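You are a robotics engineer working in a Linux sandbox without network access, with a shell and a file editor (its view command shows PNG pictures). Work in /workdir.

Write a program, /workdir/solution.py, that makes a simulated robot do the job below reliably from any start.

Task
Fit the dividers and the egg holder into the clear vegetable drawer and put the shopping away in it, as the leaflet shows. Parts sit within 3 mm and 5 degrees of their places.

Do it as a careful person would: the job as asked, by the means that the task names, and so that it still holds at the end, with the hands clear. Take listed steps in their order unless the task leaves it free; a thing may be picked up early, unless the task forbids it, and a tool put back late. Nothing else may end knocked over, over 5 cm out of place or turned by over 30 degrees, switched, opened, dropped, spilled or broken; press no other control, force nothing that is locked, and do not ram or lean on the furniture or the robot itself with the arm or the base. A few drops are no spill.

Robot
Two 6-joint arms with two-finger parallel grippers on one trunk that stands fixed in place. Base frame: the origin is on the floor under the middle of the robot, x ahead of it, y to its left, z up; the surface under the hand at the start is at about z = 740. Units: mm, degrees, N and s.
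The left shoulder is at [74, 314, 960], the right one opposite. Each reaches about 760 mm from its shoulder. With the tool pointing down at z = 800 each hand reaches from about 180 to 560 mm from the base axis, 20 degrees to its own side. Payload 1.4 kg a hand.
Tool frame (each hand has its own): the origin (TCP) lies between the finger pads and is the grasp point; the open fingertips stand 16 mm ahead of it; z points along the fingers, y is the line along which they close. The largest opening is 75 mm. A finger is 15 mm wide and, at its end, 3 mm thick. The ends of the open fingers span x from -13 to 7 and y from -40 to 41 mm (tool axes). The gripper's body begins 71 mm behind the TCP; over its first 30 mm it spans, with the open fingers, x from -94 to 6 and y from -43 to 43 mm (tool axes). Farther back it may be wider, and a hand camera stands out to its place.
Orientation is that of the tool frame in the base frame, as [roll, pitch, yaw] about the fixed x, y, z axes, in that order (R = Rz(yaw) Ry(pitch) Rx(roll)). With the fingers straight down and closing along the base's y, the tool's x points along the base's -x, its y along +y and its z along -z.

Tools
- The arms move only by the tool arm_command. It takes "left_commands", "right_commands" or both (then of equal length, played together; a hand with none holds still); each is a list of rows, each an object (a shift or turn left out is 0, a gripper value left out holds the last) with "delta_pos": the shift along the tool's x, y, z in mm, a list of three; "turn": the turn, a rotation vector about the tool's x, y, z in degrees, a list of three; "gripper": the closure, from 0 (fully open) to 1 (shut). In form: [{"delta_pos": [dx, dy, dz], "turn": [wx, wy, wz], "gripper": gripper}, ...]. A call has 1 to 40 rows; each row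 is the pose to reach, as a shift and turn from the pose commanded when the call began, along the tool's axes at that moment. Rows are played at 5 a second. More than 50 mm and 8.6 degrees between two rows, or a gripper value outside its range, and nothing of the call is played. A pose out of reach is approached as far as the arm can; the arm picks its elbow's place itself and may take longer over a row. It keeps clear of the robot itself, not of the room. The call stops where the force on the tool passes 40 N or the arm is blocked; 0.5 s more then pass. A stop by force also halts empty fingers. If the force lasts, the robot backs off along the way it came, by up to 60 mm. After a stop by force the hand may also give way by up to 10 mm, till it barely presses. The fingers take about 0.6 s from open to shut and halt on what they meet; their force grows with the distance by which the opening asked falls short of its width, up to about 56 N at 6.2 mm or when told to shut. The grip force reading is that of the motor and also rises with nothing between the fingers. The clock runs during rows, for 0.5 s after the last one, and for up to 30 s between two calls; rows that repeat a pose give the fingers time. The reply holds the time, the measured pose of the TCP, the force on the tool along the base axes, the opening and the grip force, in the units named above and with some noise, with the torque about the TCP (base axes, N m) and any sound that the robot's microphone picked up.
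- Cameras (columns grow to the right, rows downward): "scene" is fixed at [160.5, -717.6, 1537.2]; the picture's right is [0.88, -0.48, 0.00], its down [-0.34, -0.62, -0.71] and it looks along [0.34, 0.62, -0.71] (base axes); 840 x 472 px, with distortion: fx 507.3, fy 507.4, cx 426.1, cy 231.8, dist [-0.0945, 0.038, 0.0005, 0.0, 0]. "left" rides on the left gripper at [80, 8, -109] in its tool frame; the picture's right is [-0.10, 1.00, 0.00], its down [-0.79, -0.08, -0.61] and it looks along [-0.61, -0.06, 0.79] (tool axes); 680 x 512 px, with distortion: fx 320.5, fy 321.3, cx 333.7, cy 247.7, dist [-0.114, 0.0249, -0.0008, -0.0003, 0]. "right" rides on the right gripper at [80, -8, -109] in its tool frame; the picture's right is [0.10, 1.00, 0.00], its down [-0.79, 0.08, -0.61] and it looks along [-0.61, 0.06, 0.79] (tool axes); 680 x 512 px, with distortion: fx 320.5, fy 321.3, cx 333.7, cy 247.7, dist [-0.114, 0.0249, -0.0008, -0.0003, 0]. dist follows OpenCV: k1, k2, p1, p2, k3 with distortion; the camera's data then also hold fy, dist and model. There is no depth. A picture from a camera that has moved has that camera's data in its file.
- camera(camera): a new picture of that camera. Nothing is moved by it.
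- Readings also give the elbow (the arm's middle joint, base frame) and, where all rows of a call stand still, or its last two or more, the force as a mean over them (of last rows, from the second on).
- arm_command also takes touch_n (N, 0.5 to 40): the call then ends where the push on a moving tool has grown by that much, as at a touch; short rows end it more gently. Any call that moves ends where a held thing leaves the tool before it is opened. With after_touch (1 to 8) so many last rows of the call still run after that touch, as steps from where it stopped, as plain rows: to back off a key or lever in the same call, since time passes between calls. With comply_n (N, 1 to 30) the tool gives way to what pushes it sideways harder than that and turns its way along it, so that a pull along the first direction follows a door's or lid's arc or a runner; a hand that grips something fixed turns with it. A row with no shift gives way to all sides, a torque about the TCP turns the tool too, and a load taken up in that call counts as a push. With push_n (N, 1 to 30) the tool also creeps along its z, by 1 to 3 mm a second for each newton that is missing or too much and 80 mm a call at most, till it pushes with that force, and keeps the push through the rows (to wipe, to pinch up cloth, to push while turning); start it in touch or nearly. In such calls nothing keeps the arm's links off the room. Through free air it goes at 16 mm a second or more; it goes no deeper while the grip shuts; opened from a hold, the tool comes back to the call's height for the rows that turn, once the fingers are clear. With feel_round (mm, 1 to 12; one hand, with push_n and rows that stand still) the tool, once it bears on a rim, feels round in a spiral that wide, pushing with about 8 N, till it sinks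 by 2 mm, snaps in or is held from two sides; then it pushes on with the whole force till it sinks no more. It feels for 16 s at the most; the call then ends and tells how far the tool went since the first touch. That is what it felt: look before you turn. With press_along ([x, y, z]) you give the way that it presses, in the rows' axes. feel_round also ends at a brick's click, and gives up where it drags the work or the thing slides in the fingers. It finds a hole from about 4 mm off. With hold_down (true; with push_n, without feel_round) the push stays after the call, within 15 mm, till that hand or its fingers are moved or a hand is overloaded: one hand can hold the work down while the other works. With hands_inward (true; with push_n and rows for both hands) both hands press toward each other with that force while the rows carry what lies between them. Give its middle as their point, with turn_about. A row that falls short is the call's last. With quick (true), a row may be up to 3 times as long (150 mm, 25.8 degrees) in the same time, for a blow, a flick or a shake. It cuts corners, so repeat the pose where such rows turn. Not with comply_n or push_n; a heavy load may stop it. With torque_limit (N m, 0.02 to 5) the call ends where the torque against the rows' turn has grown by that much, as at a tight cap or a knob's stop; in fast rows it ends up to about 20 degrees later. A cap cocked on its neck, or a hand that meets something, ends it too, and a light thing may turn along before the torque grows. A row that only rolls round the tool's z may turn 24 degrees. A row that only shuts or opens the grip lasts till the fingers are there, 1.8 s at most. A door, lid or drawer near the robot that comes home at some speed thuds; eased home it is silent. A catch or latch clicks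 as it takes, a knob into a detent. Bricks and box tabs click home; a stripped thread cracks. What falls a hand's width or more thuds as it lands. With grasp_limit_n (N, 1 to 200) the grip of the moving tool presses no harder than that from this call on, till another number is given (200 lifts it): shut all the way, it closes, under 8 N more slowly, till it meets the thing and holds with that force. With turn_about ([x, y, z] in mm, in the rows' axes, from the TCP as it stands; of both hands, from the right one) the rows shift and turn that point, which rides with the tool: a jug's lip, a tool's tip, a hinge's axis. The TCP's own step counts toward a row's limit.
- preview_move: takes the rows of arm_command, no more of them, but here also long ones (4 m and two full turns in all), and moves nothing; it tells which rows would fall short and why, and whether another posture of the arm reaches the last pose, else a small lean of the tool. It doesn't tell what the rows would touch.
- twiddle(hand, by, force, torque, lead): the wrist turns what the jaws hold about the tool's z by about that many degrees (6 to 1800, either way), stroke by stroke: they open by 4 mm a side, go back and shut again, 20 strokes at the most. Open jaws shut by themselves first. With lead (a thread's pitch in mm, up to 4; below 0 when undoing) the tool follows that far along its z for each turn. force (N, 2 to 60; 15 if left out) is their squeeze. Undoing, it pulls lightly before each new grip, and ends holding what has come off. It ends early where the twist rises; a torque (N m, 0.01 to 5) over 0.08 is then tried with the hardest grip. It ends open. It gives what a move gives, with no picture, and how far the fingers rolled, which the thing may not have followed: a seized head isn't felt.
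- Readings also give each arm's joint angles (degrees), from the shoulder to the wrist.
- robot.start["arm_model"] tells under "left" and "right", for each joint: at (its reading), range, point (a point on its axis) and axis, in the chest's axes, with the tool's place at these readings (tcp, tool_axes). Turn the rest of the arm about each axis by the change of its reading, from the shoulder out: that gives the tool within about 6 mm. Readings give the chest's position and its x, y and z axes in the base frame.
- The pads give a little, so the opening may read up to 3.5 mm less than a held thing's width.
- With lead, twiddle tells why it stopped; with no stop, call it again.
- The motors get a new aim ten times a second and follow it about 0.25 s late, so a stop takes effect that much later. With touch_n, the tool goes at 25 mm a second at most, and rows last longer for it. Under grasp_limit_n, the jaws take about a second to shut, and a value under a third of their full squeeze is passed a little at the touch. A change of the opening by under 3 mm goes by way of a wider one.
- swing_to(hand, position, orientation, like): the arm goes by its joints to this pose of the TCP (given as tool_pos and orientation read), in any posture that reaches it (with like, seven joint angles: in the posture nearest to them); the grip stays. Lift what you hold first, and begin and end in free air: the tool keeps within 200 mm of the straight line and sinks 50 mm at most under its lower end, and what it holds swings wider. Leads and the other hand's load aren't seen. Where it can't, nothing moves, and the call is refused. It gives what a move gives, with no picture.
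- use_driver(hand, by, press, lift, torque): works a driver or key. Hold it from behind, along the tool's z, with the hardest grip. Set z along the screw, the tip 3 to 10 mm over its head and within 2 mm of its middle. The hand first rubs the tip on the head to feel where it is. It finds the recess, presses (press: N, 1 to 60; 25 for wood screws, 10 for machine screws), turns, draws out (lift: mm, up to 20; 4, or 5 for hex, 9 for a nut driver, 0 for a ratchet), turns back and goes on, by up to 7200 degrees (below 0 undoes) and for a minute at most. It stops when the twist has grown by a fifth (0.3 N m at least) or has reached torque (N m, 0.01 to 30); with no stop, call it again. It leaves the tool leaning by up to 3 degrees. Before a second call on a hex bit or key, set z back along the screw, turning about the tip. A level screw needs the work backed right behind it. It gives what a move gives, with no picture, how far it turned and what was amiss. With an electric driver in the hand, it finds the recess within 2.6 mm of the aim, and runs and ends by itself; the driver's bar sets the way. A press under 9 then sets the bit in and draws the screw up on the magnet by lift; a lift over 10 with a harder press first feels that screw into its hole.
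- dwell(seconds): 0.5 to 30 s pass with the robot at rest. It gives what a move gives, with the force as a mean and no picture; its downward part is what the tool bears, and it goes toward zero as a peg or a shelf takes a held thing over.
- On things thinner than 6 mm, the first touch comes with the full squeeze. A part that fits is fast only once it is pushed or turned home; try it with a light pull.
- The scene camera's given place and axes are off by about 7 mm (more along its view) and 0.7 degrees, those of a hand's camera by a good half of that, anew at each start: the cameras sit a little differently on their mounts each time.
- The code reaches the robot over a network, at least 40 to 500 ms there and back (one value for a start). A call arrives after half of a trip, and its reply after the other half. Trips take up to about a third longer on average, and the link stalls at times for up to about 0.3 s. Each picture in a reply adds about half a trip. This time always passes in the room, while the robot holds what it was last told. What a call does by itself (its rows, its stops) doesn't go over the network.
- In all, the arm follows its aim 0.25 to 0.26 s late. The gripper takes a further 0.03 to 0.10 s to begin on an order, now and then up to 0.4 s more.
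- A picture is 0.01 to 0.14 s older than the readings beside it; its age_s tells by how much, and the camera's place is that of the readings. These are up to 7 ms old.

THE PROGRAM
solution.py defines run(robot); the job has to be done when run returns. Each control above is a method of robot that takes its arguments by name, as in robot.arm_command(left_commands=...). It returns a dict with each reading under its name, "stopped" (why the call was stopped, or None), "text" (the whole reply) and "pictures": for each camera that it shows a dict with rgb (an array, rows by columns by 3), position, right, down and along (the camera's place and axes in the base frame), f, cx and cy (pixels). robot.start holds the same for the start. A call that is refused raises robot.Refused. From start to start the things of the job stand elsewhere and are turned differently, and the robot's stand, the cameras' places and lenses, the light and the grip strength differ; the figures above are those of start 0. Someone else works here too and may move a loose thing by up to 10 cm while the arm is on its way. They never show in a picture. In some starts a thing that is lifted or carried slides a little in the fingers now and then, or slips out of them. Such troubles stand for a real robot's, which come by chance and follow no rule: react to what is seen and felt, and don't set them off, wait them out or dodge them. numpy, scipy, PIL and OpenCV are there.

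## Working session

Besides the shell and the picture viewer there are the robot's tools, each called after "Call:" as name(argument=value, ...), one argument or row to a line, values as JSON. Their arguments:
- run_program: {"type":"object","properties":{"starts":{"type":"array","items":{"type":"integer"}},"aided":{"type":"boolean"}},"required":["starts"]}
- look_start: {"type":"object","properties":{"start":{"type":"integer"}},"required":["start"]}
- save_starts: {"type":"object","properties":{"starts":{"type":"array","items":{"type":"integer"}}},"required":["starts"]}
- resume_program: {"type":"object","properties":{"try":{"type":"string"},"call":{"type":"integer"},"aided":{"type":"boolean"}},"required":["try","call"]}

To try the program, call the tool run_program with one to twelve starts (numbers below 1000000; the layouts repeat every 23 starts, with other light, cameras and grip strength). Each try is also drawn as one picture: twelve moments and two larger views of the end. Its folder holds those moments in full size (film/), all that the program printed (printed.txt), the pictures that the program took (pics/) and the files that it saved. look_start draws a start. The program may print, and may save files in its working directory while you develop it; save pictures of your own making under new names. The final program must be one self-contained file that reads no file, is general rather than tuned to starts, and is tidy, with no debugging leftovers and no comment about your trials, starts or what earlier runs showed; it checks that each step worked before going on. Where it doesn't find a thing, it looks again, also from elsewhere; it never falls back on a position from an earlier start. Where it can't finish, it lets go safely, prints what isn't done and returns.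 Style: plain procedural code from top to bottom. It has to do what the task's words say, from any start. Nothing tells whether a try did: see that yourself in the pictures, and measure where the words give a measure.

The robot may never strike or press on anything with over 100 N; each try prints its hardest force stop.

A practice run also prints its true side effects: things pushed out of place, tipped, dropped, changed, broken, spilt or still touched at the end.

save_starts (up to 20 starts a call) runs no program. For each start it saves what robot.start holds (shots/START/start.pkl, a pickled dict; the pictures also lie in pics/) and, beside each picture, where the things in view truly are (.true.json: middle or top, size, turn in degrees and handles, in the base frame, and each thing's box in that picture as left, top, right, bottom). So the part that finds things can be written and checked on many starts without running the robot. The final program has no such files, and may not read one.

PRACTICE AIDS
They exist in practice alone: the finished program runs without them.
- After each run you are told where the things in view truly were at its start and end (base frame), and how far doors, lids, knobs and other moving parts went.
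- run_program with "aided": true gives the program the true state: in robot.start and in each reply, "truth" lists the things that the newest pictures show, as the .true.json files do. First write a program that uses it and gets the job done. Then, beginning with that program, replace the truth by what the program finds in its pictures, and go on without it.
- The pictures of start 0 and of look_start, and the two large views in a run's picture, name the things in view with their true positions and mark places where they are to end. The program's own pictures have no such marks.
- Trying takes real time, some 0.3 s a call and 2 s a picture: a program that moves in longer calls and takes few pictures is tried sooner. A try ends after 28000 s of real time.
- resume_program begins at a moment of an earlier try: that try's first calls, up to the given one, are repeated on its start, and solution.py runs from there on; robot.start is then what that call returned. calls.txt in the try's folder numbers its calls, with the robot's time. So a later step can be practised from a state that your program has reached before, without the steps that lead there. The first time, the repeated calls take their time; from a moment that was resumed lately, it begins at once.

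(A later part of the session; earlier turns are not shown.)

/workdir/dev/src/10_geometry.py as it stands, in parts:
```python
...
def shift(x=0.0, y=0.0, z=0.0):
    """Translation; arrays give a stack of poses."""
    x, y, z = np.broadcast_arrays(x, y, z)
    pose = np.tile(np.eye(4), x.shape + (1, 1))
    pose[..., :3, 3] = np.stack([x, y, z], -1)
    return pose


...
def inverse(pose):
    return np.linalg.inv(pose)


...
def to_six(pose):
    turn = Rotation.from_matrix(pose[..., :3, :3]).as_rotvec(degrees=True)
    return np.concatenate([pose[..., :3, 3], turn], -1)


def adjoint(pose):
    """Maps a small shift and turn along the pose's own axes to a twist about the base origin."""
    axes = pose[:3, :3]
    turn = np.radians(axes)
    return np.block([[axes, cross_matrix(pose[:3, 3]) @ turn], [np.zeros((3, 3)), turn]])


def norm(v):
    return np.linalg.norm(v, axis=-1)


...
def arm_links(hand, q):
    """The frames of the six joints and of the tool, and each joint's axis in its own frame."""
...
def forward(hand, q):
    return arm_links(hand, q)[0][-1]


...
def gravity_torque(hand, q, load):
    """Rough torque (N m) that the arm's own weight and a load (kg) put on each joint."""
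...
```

```bash
cd /workdir; cat dev/lib.py dev/t2.py dev/reg2.py dev/base0.py dev/survey.py dev/truth.py dev/prep.py
```

```text
import glob,pickle,sys,time,os
sys.path.insert(0,'/workdir/dev')
DEBUG=print
for f in sorted(glob.glob('/workdir/dev/src/*.py')): exec(compile(open(f).read(),f,'exec'))
np.set_printoptions(suppress=True,precision=2,linewidth=200)
from truth import truth
def true_things(i):
    out={};n={}
    for t in truth(i%23):
        nm={'vegetable drawer':'drawer','brown egg':'egg'}.get(t['name'],t['name']); c=t['centre']
        if nm not in KINDS: continue
        yaw=t['yaw']+{'drawer':90,'egg holder':90}.get(nm,180 if 'divider' in nm else 0)
        T=shift(c[0],c[1],t['foot_top_z'][0])@spin(Z,float(yaw))
        if nm=='drawer': T=T@shift(6,0,0)
        if nm in('egg','mandarin','cross divider'): n[nm]=n.get(nm,0)+1; nm+=' %d'%n[nm]
        out[nm]=T
    return out
def set_arms(e):
    for h in SIDE:
        ARMS[h]['joints']=backward(h,read_pose(e['state'],h)); ARMS[h]['opening']=e['state'][h+'_grip_width']
def draw(view,fits,s=1.0,mask=True):
    im=(255*(view['picture']['rgb'][:,:,::-1]/255.)**.7).astype(np.uint8)
    if mask: im[view['masked']]=(im[view['masked']]*.7+[40,0,0]).astype(np.uint8)
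    im=cv2.resize(im,None,fx=s,fy=s,interpolation=cv2.INTER_CUBIC); txt=[]
    for n,f in fits.items():
        edges,outward,at,normal,scale,offset,close,rate=f['DEBUG']
        P=at+normal*(rate@f['change'])[:,None]
        for p,c in zip(P,close.max(1)):
            cv2.circle(im,tuple((((p+.5)*s-.5)*8).astype(int).tolist()),int(7),(0,255,0) if c>.3 else (0,0,255),-1,16,3)
        txt.append(('%s %.2f'%(n[:9],f['support']),P.mean(0)*s,f.get('good',1)))
    flip=view['camera']!='scene camera'
    if flip: im=np.ascontiguousarray(im[::-1,::-1])
    for t,p,g in txt:
        if flip: p=np.array(im.shape[1::-1])-p
        cv2.putText(im,t,(int(p[0])-30,int(p[1])),0,.4,(0,255,255) if g else (255,0,255),1,16)
    return im
def sheet(ims,cols=3,name='a'):
    h=max(i.shape[0] for i in ims); w=min(i.shape[1] for i in ims)
    ims=[cv2.resize(i,(w,int(i.shape[0]*w/i.shape[1])),interpolation=cv2.INTER_AREA) for i in ims]; h=max(i.shape[0] for i in ims)
    ims=[cv2.copyMakeBorder(i,0,h-i.shape[0],0,0,0) for i in ims]
    while len(ims)%cols: ims.append(ims[0]*0)
    cv2.imwrite(f'/workdir/view/{name}.png',np.vstack([np.hstack(ims[k:k+cols]) for k in range(0,len(ims),cols)]))
exec(open('/workdir/dev/lib.py').read())
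def survey_offline(st,run='011',verbose=True):
    L=pickle.load(open(f'runs/{run}_start{st}/log.pkl','rb')); s0=pickle.load(open(f'shots/{st}/start.pkl','rb')); start_filter(s0)
    def mk(e):
        set_arms(e); v=make_view(e['cam'],e['pic']); v['pose']=where(v['camera']); return v
    t=time.time()
    sv=[make_view('scene',s0['pictures']['scene']),mk(L[0])]; sv[0]['pose']=sv[1]['pose']
    find(['drawer'],sv,on_table(*grid(span(400,640,6),span(-280,200,6))),span(-20,20,2.5)); loosen('drawer',[8,8,0,0,0,0])
    for v in sv: f=track(v); DEBUG({n:round(x['support'],2) for n,x in f.items()})
    V=[]
    for e in L[1:]:
        v=mk(e); f=track(v); V.append(v); DEBUG(e['cam'][0],' '.join('%s:%.2f/%.1f'%(n[:3],x['support'],x['surprise']) for n,x in f.items()),end=' | ')
    DEBUG('\n',time.time()-t)
    dx,dy=where('drawer')[:2,3]; find(['leaflet'],V,on_table(*grid(dx+span(150,280,5),dy+span(-130,80,6))),span(-14,14,2))
    find(['rack'],V,on_table(*grid(span(230,450,4),span(-300,220,8))),90+span(-15,15,1.5))
    for n,(x,y) in RACK_PLACES.items(): set_thing(n,'rack',shift(x,y,5),[1.5,.7,.3,1,.2,.3])
    for names in (['egg holder'],['carton'],['radish'],['rice cake 1','rice cake 2'],['bottle 1','bottle 2'],['mandarin %d'%k for k in (1,2,3,4)]):
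        find(names,V,free_places())
    for v in V: track(v)
    holes=where('carton')@shift(*np.array(CARTON_HOLES).T,11)
    find(['egg %d'%k for k in range(1,7)],V,np.vstack([free_places(),holes]))
    F=[track(v) for v in V]
    DEBUG(time.time()-t)
    TT=true_things(st)
    for n,T in TT.items():
        k=n.rstrip(' 123456'); c=[m for m in THINGS if m.rstrip(' 123456')==k]; m=min(c,key=lambda m:norm(where(m)[:3,3]-T[:3,3]))
        d=(inverse(where('drawer'))@where(m))[:3,3]-(inverse(TT['drawer'])@T)[:3,3] if k!='drawer' else where(m)[:3,3]-T[:3,3]
        DEBUG(n[:5],d.round(1),end=' ')
    DEBUG()
    return V,F
if __name__=='__main__':
  for st in sys.argv[1].split(','):
    V,F=survey_offline(int(st))
  if len(sys.argv)>2: sheet([draw(V[int(k)],F[int(k)],mask=False) for k in sys.argv[2].split(',')])
exec(open('/workdir/dev/lib.py').read())
P,runs=pickle.load(open('dev/ba.pkl','rb')); D=[]
for th,vs in runs:
    run,st=vs[0]['run'],vs[0]['st']; s0=pickle.load(open(f'shots/{st}/start.pkl','rb')); L=pickle.load(open(f'runs/{run}_start{st}/log.pkl','rb'))
    start_filter(s0)
    for h in SIDE:
        for e in [e for e in L if e['cam']==h][-6:]:
            set_arms(e); track(make_view(h,e['pic']))
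        cam=THINGS[h+' camera']; mount=cam['base']@from_six(FILTER['mean'][cam['slot']]); sl=cam['slot']; E=[]
        for v in vs:
            if v['camera']!=h+' camera' or v['inl'][1]<150 or v['inl'][0]/v['inl'][1]<.8: continue
            q=v['arms'][h][0]; c=L[v['i']]['cmd'][h]; T=shift(*c[0]); T[:3,:3]=c[1]
            E.append(dict(q=q,pose=v['pose'],C=np.linalg.inv(v['H']+np.eye(6)*1e-3),lag=backward(h,T)-q))
        D.append(dict(h=h,run=run,st=st,mount=mount,MC=FILTER['cov'][sl,sl].copy(),E=E))
pickle.dump(D,open('dev/regdata.pkl','wb'))
for d in D:
    if d['run']=='006' and d['st']==3 and d['h']=='left':
        for e in d['E']:
            T=e['pose']@inverse(d['mount']); F=forward(d['h'],e['q']); print(e['q'].round(0),'dq',backward(d['h'],T)-e['q'],'dp',(T-F)[:3,3].round(1),np.sqrt(np.diag(e['C'])))
print([len(d['E']) for d in D])
import numpy as np, cv2, pickle
from scipy.spatial.transform import Rotation as Rot
np.set_printoptions(suppress=True,precision=1,linewidth=200)
def rpy(a): return Rot.from_euler('xyz',a,degrees=True).as_matrix()
DOWN=np.diag([-1.,1,-1])
def Rz(a): return rpy([0,0,a])
def Ry(a): return rpy([0,a,0])
def Rx(a): return rpy([a,0,0])
SIDE={'left':1,'right':-1}
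LO=np.array([-148,-88,2,-88,2,-118.]);HI=np.array([173,118,175,88,178,118.])
def fk(h,q):
    s=SIDE[h]
    R=Rz(-s*q[0]); p=np.array([60,300.*s,960])+R@[20,0,0]
    R=R@Ry(q[1]); p=p+R@[0,0,264]
    R=R@Ry(q[2]-90); p=p+R@[245,0,60]
    R=R@Ry(q[3]-90); p=p+R@[0,0,-74]
    R=R@Rx(s*(q[4]-90))@Rz(s*q[5]); p=p+R@[-44,0,-166.3]
    return p,R@DOWN
def ik(h,p,T):
    s=SIDE[h]; R=T@DOWN
    w=np.array(p,float)-R@[-44,0,-166.3]-[60,300*s,960]
    a=np.degrees(np.arctan2(w[1],w[0]))
    pit,b,c=Rot.from_matrix(Rz(-a)@R).as_euler('YXZ',degrees=True)
    v=Rz(-a)@w-Ry(pit)@[0,0,-74]-[20,0,0]
    L1,L2=264,np.hypot(245,60); d=np.hypot(v[0],v[2])
    if d>L1+L2-0.5: return None
    e=np.degrees(np.arccos((d*d-L1*L1-L2*L2)/(2*L1*L2)))
    q2=np.degrees(np.arctan2(v[0],v[2])-np.arctan2(L2*np.sin(np.radians(e)),L1+L2*np.cos(np.radians(e))))
    q3=e+np.degrees(np.arctan2(60,245))
    q=np.array([-s*a,q2,q3,pit-q2-q3+180,90+s*b,s*c])
    if (q<LO).any() or (q>HI).any(): return None
    return q
def ori(az,tilt,roll=0): return Rz(az)@Ry(-tilt)@Rz(roll)@DOWN
CMD={}
LAST={}
LOG=[]
def init(robot):
    LAST.update(robot.start)
    for h in ('left','right'):
        CMD[h]=(np.array(robot.start[h+'_tool_pos']),rpy(robot.start[h+'_orientation']))
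def meas(h): return np.array(LAST[h+'_tool_pos']),rpy(LAST[h+'_orientation'])
def joints(h): return np.array(LAST[h+'_joint angles'])[[0,1,3,4,5,6]]
def report(h,r):
    m=meas(h); p,R=CMD[h]
    q=ik(h,p,R)
    print(h,'cmd',p,'err',(m[0]-p),Rot.from_matrix(m[1]@R.T).as_rotvec(degrees=True),'dq',None if q is None else joints(h)-q,'F',r[h+'_ft_force'],r['stopped'],'t',r['time_s'],[(k,r[k]) for k in r if 'reach' in k])
def go(robot,h,p,R,grip=None,step=40,hold=1,**kw):
    p0,R0=CMD[h]; p=np.array(p,float)
    d=R0.T@(p-p0); w=Rot.from_matrix(R0.T@R).as_rotvec(degrees=True)
    n=int(max(1,np.ceil(np.linalg.norm(d)/step),np.ceil(np.linalg.norm(w)/8)))
    rows=[dict(delta_pos=(d*k/n).tolist(),turn=(w*k/n).tolist()) for k in range(1,n+1)]
    rows+=[dict(rows[-1]) for _ in range(hold)]
    if grip is not None:
        for r in rows: r['gripper']=grip
    r=robot.arm_command(**{h+'_commands':rows},**kw)
    LAST.update(r); CMD[h]=(p,R)
    report(h,r)
    return r
def swing(robot,h,p,R):
    if ik(h,p,R) is None:
        print('no ik',h,p); return None
    try: r=robot.swing_to(hand=h,position=list(map(float,p)),orientation=Rot.from_matrix(R).as_euler('xyz',degrees=True).tolist())
    except robot.Refused as e:
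        print('refused',p,e); return None
    LAST.update(r); CMD[h]=(np.array(p,float),R); report(h,r); return r
def snap(robot,h):
    r=robot.camera(camera=h)
    LOG.append(dict(cam=h,pic=r['pictures'][h],truth=r.get('truth'),state={k:v for k,v in LAST.items() if k not in('pictures','truth','text','arm_model')},cmd=dict(CMD)))
    return r['pictures'][h]
def save(): pickle.dump(LOG,open('log.pkl','wb'))
def path(robot,h,poses,grip=None,**kw):
    p0,R0=CMD[h]
    rows=[dict(delta_pos=(R0.T@(p-p0)).tolist(),turn=Rot.from_matrix(R0.T@R).as_rotvec(degrees=True).tolist()) for p,R in poses]
    if grip is not None:
        for r in rows: r['gripper']=grip
    r=robot.arm_command(**{h+'_commands':rows},**kw)
    LAST.update(r); CMD[h]=poses[-1]
    return r
S=[((340,60,1000),-25,10),((480,90,1020),-25,24),((470,120,980),-75,22),((540,360,1000),0,25),((480,470,1000),50,18),((360,400,980),10,6)]
def quiet(*a): pass
report=quiet
def run(robot):
    init(robot)
    for h,s in SIDE.items(): swing(robot,h,[150,560*s,1020],ori(70*s,15))
    snap(robot,'scene')
    for h,s in SIDE.items():
        for p,az,t in S+([((330,560,980),60,12)] if s<0 else []):
            swing(robot,h,[p[0],p[1]*s,p[2]],ori(az*s,t))
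            LAST.update(robot.dwell(seconds=.5))
            snap(robot,h)
        swing(robot,h,[150,560*s,1020],ori(70*s,15))
    save()
import json,pickle,numpy as np
def truth(i):
    T=[]
    for c in ('scene','left','right'):
        for t in json.load(open(f'/workdir/shots/{i}/pics/000_{c}.true.json'))['things']:
            if not any(u['name']==t['name'] and u['centre']==t['centre'] for u in T): T.append(t)
    return T
if __name__=='__main__':
  for i in range(23):
    s=pickle.load(open(f'shots/{i}/start.pkl','rb'))
    print(i,'cam',s['pictures']['scene']['position'],s['pictures']['scene']['f'],s['pictures']['scene']['rgb'].shape,'L',s['left_tool_pos'],'R',s['right_tool_pos'],s['chest position'])
    T=truth(i)
    for n in sorted(set(t['name'] for t in T)):
        print('    ',n,' | '.join('%d,%d,%d y%d'%(*t['centre'],t['yaw']) for t in T if t['name']==n),[t['size'] for t in T if t['name']==n][0])
exec(open('/workdir/dev/lib.py').read())
DEBUG=lambda *a,**k:None
for run,st in [('011',s) for s in (1,2,6,8,10,13,17,20)]+[('006',0),('006',3),('006',7),('007',0)]:
    t=time.time()
    L=pickle.load(open(f'runs/{run}_start{st}/log.pkl','rb')); start_filter(pickle.load(open(f'shots/{st}/start.pkl','rb')))
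    TT=true_things(st)
    for n,T in TT.items(): set_thing(n,None,T,[.4,.4,.2,0,0,.3 if 'egg ' not in n or 'holder' in n else 0])
    set_thing('rack',None,TT['long divider']@shift(0,0,-5),[0]*6)
    V=[]
    for i,e in enumerate(L):
        if run=='007' and i<9: continue
        set_arms(e); v=make_view(e['cam'],e['pic']); track(v); v['i']=i; V.append(v)
    for v in V: track(v)
    H=[v for v in V if v['camera']!='scene camera']; H=H[::2] if run=='006' else H
    dx,dy=where('drawer')[:2,3]; got=find(['leaflet'],H,on_table(*grid(dx+span(150,280,5),dy+span(-130,80,6))),span(-14,14,2))
    for names in (['carton'],['radish'],['rice cake 1','rice cake 2'],['bottle 1','bottle 2']): got+=find(names,H,free_places())
    for v in V: track(v)
    print(run,st,len(got),'%.0f s'%(time.time()-t),[(n[:3],*where(n)[:2,3].round().astype(int).tolist(),int(heading(where(n)))) for n in got])
    pickle.dump(dict(run=run,st=st,things={n:where(n) for n in shaped_things()},truth=TT,views=[dict(i=v['i'],camera=v['camera'],pose=v['pose'],arms=v['arms'],masked=v['masked'],picture={k:x for k,x in v['picture'].items()},wood=(np.log(cv2.GaussianBlur(v['picture']['rgb'].astype(np.float32),(0,0),.8)+6).mean(2)[0,0],v['colour'][0,0],v['light'][0,0])) for v in V]),open(f'dev/prep_{run}_{st}.pkl','wb'))
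```

View /workdir/start0/pics/000_scene.png

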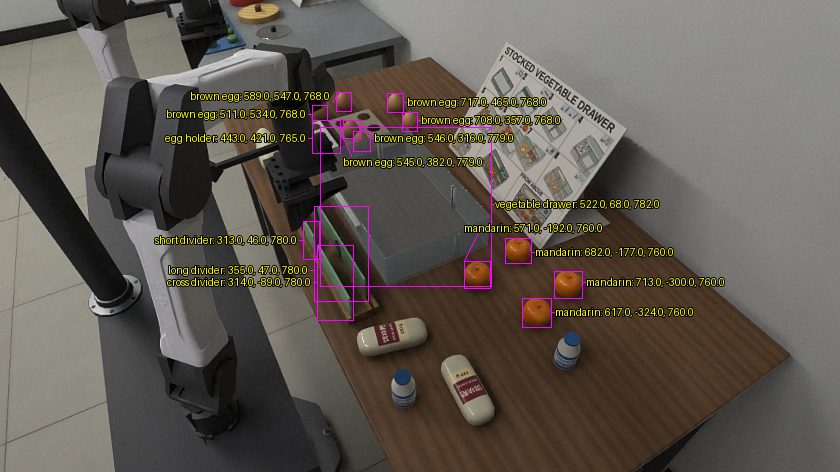

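```bash
cd /workdir; cat > dev/reg3.py <<'EOF'
exec(open('/workdir/dev/lib.py').read())
D=pickle.load(open('dev/regdata.pkl','rb'))
def setup(d):
    h=d['h']; rows=[]
    for e in d['E']:
        q=e['q']; links,axes=arm_links(h,q); F=links[-1]; cam=F@d['mount']
        A=np.linalg.inv(adjoint(cam))
        J=np.stack([A@adjoint(l)[:,3:]@a for l,a in zip(links,axes)],1)
        y=to_six(inverse(cam)@e['pose'])
        rows.append(dict(q=q,J=J,A=A,F=F,cam=cam,y=y,C=e['C'],tau=gravity_torque(h,q,0.),lag=e['lag'],h=h,pose=e['pose'],mount=d['mount'],links=links))
    return rows
def terms(r):
    q=r['q']; T={}
    T['off']=(r['J'],[1.5,1.5,1.5,3,3,3])
    T['slide']=(r['A'][:,:3],[8,8,8])
    T['btilt']=(r['A']@adjoint(shift(*SHOULDER[r['h']]))[:,3:5],[.5,.5])
    T['mount']=(np.eye(6),[.7,.7,.7,.3,.3,.3])
    T['sag']=(r['J']*r['tau'],[.01,.2,.2,.6,.6,.2])
    T['lag']=(r['J']*np.clip(np.nan_to_num(r['lag'])/np.array([.17,.45,.33,.28,.28,.3]),-1,1),[.3]*6)
    T['gain']=(r['J']*(q-[0,20,90,50,90,0]),[.02]*6)
    T['sin']=(np.c_[r['J']*np.sin(np.radians(q)),r['J']*np.cos(np.radians(q))],[1]*12)
    T['sin2']=(np.c_[r['J']*np.sin(2*np.radians(q)),r['J']*np.cos(2*np.radians(q))],[.5]*12)
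    T['tcpshift']=((r['A']@adjoint(r['F']))[:,:3],[5]*3)
    T['tcprot']=((r['A']@adjoint(r['F']))[:,3:],[3]*3)
    T['worldrot']=((r['A']@adjoint(shift(*r['F'][:3,3])))[:,3:],[3]*3)
    L=r['links']
    T['len']=(np.stack([r['A']@np.r_[L[1][:3,2],0,0,0],r['A']@np.r_[L[2][:3,0],0,0,0],r['A']@np.r_[L[3][:3,2],0,0,0],r['A']@np.r_[L[0][:3,0],0,0,0]],1),[2]*4)
    return T
def fit(R,names,show=False):
    H=np.vstack([np.hstack([terms(r)[n][0] for n in names]) for r in R]); sd=np.concatenate([terms(R[0])[n][1] for n in names])
    from scipy.linalg import block_diag
    N=block_diag(*[r['C']*2+np.diag(np.square([.3,.3,.3,.05,.05,.05])) for r in R])
    y=np.concatenate([r['y'] for r in R]); x=np.zeros(len(sd))
    S=H@np.diag(sd**2)@H.T+N
    for it in range(3):
        # nonlinear correction for the offsets
        yy=[]
        for r in R:
            off=x[:6]
            cam=forward(r['h'],r['q']+off)@r['mount']
            yy.append(to_six(inverse(cam)@r['pose'])+r['J']@off)
        y=np.concatenate(yy)
        x=np.diag(sd**2)@H.T@np.linalg.solve(S,y)
    Si=np.linalg.inv(S); a=Si@y; loo=np.array([np.linalg.solve(Si[6*k:6*k+6,6*k:6*k+6],a[6*k:6*k+6]) for k in range(len(R))])
    ll=-.5*(y@a+np.linalg.slogdet(S)[1])
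    tcp=np.array([np.linalg.solve(adjoint(r['F']),adjoint(r['cam'])@l) for r,l in zip(R,loo)])
    if show:
        k=0
        for n in names:
            m=len(terms(R[0])[n][1]); print('   ',n,x[k:k+m]*(100 if n=='gain' else 1),end=''); k+=m
        print()
    return ll,tcp
if __name__=='__main__':
  RR=[setup(d) for d in D if len(d['E'])>10]
  base=['off','slide','mount']
  for extra in [[],['sag'],['lag'],['gain'],['sin'],['sin2'],['btilt'],['tcpshift'],['tcprot'],['worldrot'],['len'],['sag','lag'],['sag','gain'],['sag','lag','gain'],['sag','lag','sin'],['sag','lag','sin','sin2'],['sag','lag','btilt','len'],['sag','lag','tcprot'],['sag','lag','tcprot','worldrot','tcpshift']]:
    o=[fit(R,base+extra) for R in RR]; t=np.vstack([x[1] for x in o])
    print('%-40s'%extra,'ll %.0f'%sum(x[0] for x in o),[int(x[0]) for x in o],'loo rms',np.sqrt((t**2).mean(0)))
EOF
python3 dev/reg3.py
```

```text
[]                                       ll -1007 [-4, -182, -668, -53, -108, 10] loo rms [1.17 0.96 0.89 0.17 0.24 0.17]
['sag']                                  ll -543 [1, -162, -357, -3, -61, 41] loo rms [0.99 0.89 0.93 0.14 0.21 0.16]
['lag']                                  ll -759 [30, -68, -640, -47, -40, 6] loo rms [1.22 0.85 0.91 0.18 0.25 0.15]
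['gain']                                 ll -531 [5, -128, -406, -8, -35, 41] loo rms [1.05 0.88 0.85 0.15 0.23 0.16]
['sin']                                  ll -332 [9, -133, -249, 12, -15, 43] loo rms [1.12 0.99 0.9  0.17 0.24 0.16]
['sin2']                                 ll -398 [7, -152, -286, 14, -22, 41] loo rms [1.13 1.06 0.97 0.17 0.24 0.18]
['btilt']                                ll -748 [26, -68, -603, -2, -106, 6] loo rms [1.13 0.9  0.87 0.16 0.23 0.15]
['tcpshift']                             ll -999 [-4, -179, -659, -52, -109, 6] loo rms [1.16 1.   0.89 0.17 0.24 0.17]
['tcprot']                               ll -1035 [-9, -184, -671, -59, -113, 4] loo rms [1.17 0.97 0.9  0.17 0.24 0.17]
['worldrot']                             ll -726 [7, -92, -546, 3, -100, 1] loo rms [1.11 0.88 0.86 0.17 0.22 0.15]
['len']                                  ll -744 [-4, -180, -467, -27, -91, 28] loo rms [0.99 0.92 0.96 0.17 0.24 0.17]
['sag', 'lag']                           ll -324 [37, -47, -332, -2, -11, 34] loo rms [0.97 0.78 0.95 0.15 0.21 0.14]
['sag', 'gain']                          ll -415 [3, -130, -290, -7, -31, 40] loo rms [1.02 0.9  0.94 0.15 0.23 0.16]
['sag', 'lag', 'gain']                   ll -288 [27, -58, -282, -9, 3, 31] loo rms [1.02 0.84 0.98 0.15 0.24 0.14]
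['sag', 'lag', 'sin']                    ll -152 [29, -63, -173, 9, 14, 31] loo rms [1.11 0.95 0.89 0.17 0.25 0.14]
['sag', 'lag', 'sin', 'sin2']            ll -85 [24, -69, -89, 10, 8, 30] loo rms [1.07 0.91 0.84 0.16 0.22 0.15]
['sag', 'lag', 'btilt', 'len']           ll -38 [71, 45, -248, 56, 1, 36] loo rms [0.98 0.71 0.95 0.12 0.19 0.12]
['sag', 'lag', 'tcprot']                 ll -355 [31, -49, -338, -9, -17, 28] loo rms [0.97 0.78 0.95 0.15 0.21 0.14]
['sag', 'lag', 'tcprot', 'worldrot', 'tcpshift'] ll -165 [44, 19, -267, 41, -24, 21] loo rms [0.96 0.71 0.88 0.12 0.19 0.13]
```

```bash
cd /workdir; cat > dev/reg4.py <<'EOF'
exec(open('/workdir/dev/reg3.py').read().split("if __name__")[0])
RR=[setup(d) for d in D if len(d['E'])>10]
base=['off','slide','mount']; full=base+['sag','lag','btilt','len']
for R in RR:
    ll,t=fit(R,full); print(np.round(norm(t[:,:3]),1))
    while True:
        ll,t=fit(R,full); best=max(range(len(R)),key=lambda k:fit(R[:k]+R[k+1:],full)[0])
        g=fit(R[:best]+R[best+1:],full)[0]-ll
        if g>8: print('drop',best,g,R[best]['q'].round(0),t[best]); R.pop(best)
        else: break
for extra in [[],['sag'],['lag'],['btilt'],['len'],['lag','btilt'],['lag','btilt','sag'],['lag','btilt','len'],['sag','lag','btilt','len'],['sag','lag','btilt','len','gain'],['sag','lag','btilt','len','sin'],['sag','lag','btilt','len','sin2'],['sag','lag','btilt','len','tcpshift'],['sag','lag','btilt','len','worldrot']]:
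    o=[fit(R,base+extra) for R in RR]; t=np.vstack([x[1] for x in o])
    print('%-45s'%extra,'ll %.0f'%sum(x[0] for x in o),[int(x[0]) for x in o],'loo rms',np.sqrt((t**2).mean(0)))
for R in RR: fit(R,full,True)
EOF
python3 dev/reg4.py
```

```text
[1.3 0.5 0.7 0.7 0.8 0.8 1.3 0.9 1.2 0.6 0.5 0.4 0.4 1.  0.8 0.3 1.  0.5 0.6]
[1.2 0.4 0.9 2.1 0.7 1.6 1.9 1.2 1.4 0.7 0.9 0.8 1.2 1.4 1.6 0.9 0.5 0.5 0.4]
[2.3 1.  1.  0.8 1.8 0.9 1.7 1.1 0.6 2.5 1.7 0.7 2.9 1.7 9.4 5.  1.8 2.2 2.5]
drop 14 242.4430794208345 [ 32.  46.  42.  81.  84. -22.] [ 6.41 -1.04  6.84  0.47  1.4  -0.11]
drop 14 55.99368692750978 [ 44.  20.  84.  77. 103.  28.] [-2.88  0.14 -2.59  0.41 -0.54 -0.32]
[0.7 0.9 0.7 0.9 0.4 0.6 1.3 0.7 0.8 0.5 0.5 1.5 1.1 2.  0.9 0.8 0.8 1.2 0.7 0.9]
[1.4 1.  1.  0.7 1.5 1.6 1.  0.8 0.8 2.  0.8 3.2 0.8 0.6 0.9 0.8 1.5 0.6 2.  1.4]
drop 11 33.26248210334647 [40. 47. 55. 77. 95. 83.] [-3.16 -0.07  0.09 -0.05 -0.05 -0.38]
[0.4 0.4 0.6 0.6 1.2 0.8 0.6 0.7 0.9 0.7 0.6 0.1 0.4 0.3 1.6 2.  0.8 0.5]
[]                                            ll -338 [-4, -182, -68, -53, -40, 10] loo rms [0.75 0.89 0.66 0.15 0.16 0.16]
['sag']                                       ll -149 [1, -162, -29, -3, 3, 41] loo rms [0.7  0.85 0.62 0.13 0.15 0.16]
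['lag']                                       ll -112 [30, -68, -38, -47, 5, 6] loo rms [0.74 0.78 0.67 0.15 0.15 0.14]
['btilt']                                     ll -80 [26, -68, 0, -2, -42, 6] loo rms [0.69 0.81 0.56 0.13 0.14 0.15]
['len']                                       ll -261 [-4, -180, -40, -27, -35, 28] loo rms [0.72 0.87 0.64 0.15 0.16 0.16]
['lag', 'btilt']                              ll 125 [61, 29, 25, 3, 2, 3] loo rms [0.68 0.68 0.55 0.12 0.13 0.12]
['lag', 'btilt', 'sag']                       ll 302 [73, 47, 52, 59, 33, 36] loo rms [0.58 0.63 0.43 0.09 0.1  0.11]
['lag', 'btilt', 'len']                       ll 184 [66, 33, 35, 22, 3, 22] loo rms [0.58 0.64 0.53 0.12 0.13 0.12]
['sag', 'lag', 'btilt', 'len']                ll 294 [71, 45, 50, 56, 34, 36] loo rms [0.57 0.64 0.44 0.09 0.1  0.11]
['sag', 'lag', 'btilt', 'len', 'gain']        ll 260 [62, 34, 44, 50, 32, 35] loo rms [0.58 0.65 0.47 0.09 0.09 0.12]
['sag', 'lag', 'btilt', 'len', 'sin']         ll 267 [65, 30, 44, 54, 37, 34] loo rms [0.61 0.68 0.48 0.1  0.09 0.11]
['sag', 'lag', 'btilt', 'len', 'sin2']        ll 260 [63, 30, 41, 53, 37, 34] loo rms [0.63 0.69 0.5  0.1  0.1  0.11]
['sag', 'lag', 'btilt', 'len', 'tcpshift']    ll 275 [67, 48, 45, 51, 30, 32] loo rms [0.58 0.65 0.44 0.09 0.1  0.11]
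['sag', 'lag', 'btilt', 'len', 'worldrot']    ll 254 [61, 39, 42, 53, 28, 27] loo rms [0.59 0.65 0.42 0.09 0.1  0.12]
    off [ 0.12  0.17  0.19  0.26 -0.08 -5.03]    slide [-0.13 -2.61 -1.91]    mount [ 0.15  1.02  0.68 -0.19 -0.01  0.02]    sag [ 0.    0.03 -0.04  0.38  0.88 -0.  ]    lag [-0.13 -0.02 -0.02 -0.01 -0.06 -0.05]    btilt [ 0.12 -0.61]    len [ 0.51 -0.37  1.14  0.46]
    off [-0.05  0.24 -0.4  -1.43 -0.27  1.06]    slide [-5.62 -0.79  1.31]    mount [ 0.03  2.48  0.39 -0.06  0.13  0.01]    sag [0.   0.04 0.11 0.32 0.77 0.  ]    lag [-0.18 -0.06 -0.05 -0.01 -0.11 -0.04]    btilt [-0.21 -0.8 ]    len [-0.31  0.5  -0.81 -1.65]
    off [0.22 0.2  0.98 2.95 1.46 1.73]    slide [14.88 -3.63 -1.73]    mount [ 0.17  0.29 -0.09  0.    0.08 -0.04]    sag [ 0.    0.08 -0.09  0.75  0.96 -0.  ]    lag [-0.1  -0.04 -0.02 -0.03 -0.08 -0.07]    btilt [-0.29 -1.12]    len [-0.75  0.46  1.27  0.23]
    off [ 0.43 -0.17  0.52  2.27  1.44 -0.35]    slide [11.7   1.1  -2.11]    mount [ 0.48 -0.2  -0.06  0.07  0.32  0.  ]    sag [ 0.    0.06 -0.02  0.85  1.27  0.  ]    lag [-0.07 -0.06 -0.04 -0.   -0.03 -0.05]    btilt [-0.09 -0.85]    len [ 0.39  0.02 -0.4   0.42]
    off [ 0.99 -0.65  0.13 -1.75  2.79  3.05]    slide [-7.02  1.96  0.07]    mount [-0.11 -0.27  0.38 -0.07 -0.12 -0.08]    sag [0.   0.06 0.04 0.46 1.23 0.  ]    lag [-0.09 -0.03 -0.02 -0.03 -0.11 -0.02]    btilt [-0.36 -0.3 ]    len [-0.31  1.08  1.34  1.57]
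    off [ 0.62 -0.25  0.5  -2.88  2.24 -2.46]    slide [-7.71  4.79  2.99]    mount [-0.16 -0.12 -0.7  -0.03  0.14  0.18]    sag [ 0.    0.07 -0.06  0.56  0.67 -0.  ]    lag [-0.05 -0.04 -0.03 -0.   -0.06 -0.06]    btilt [ 0.08 -0.3 ]    len [-1.    0.79  1.35 -1.48]
```

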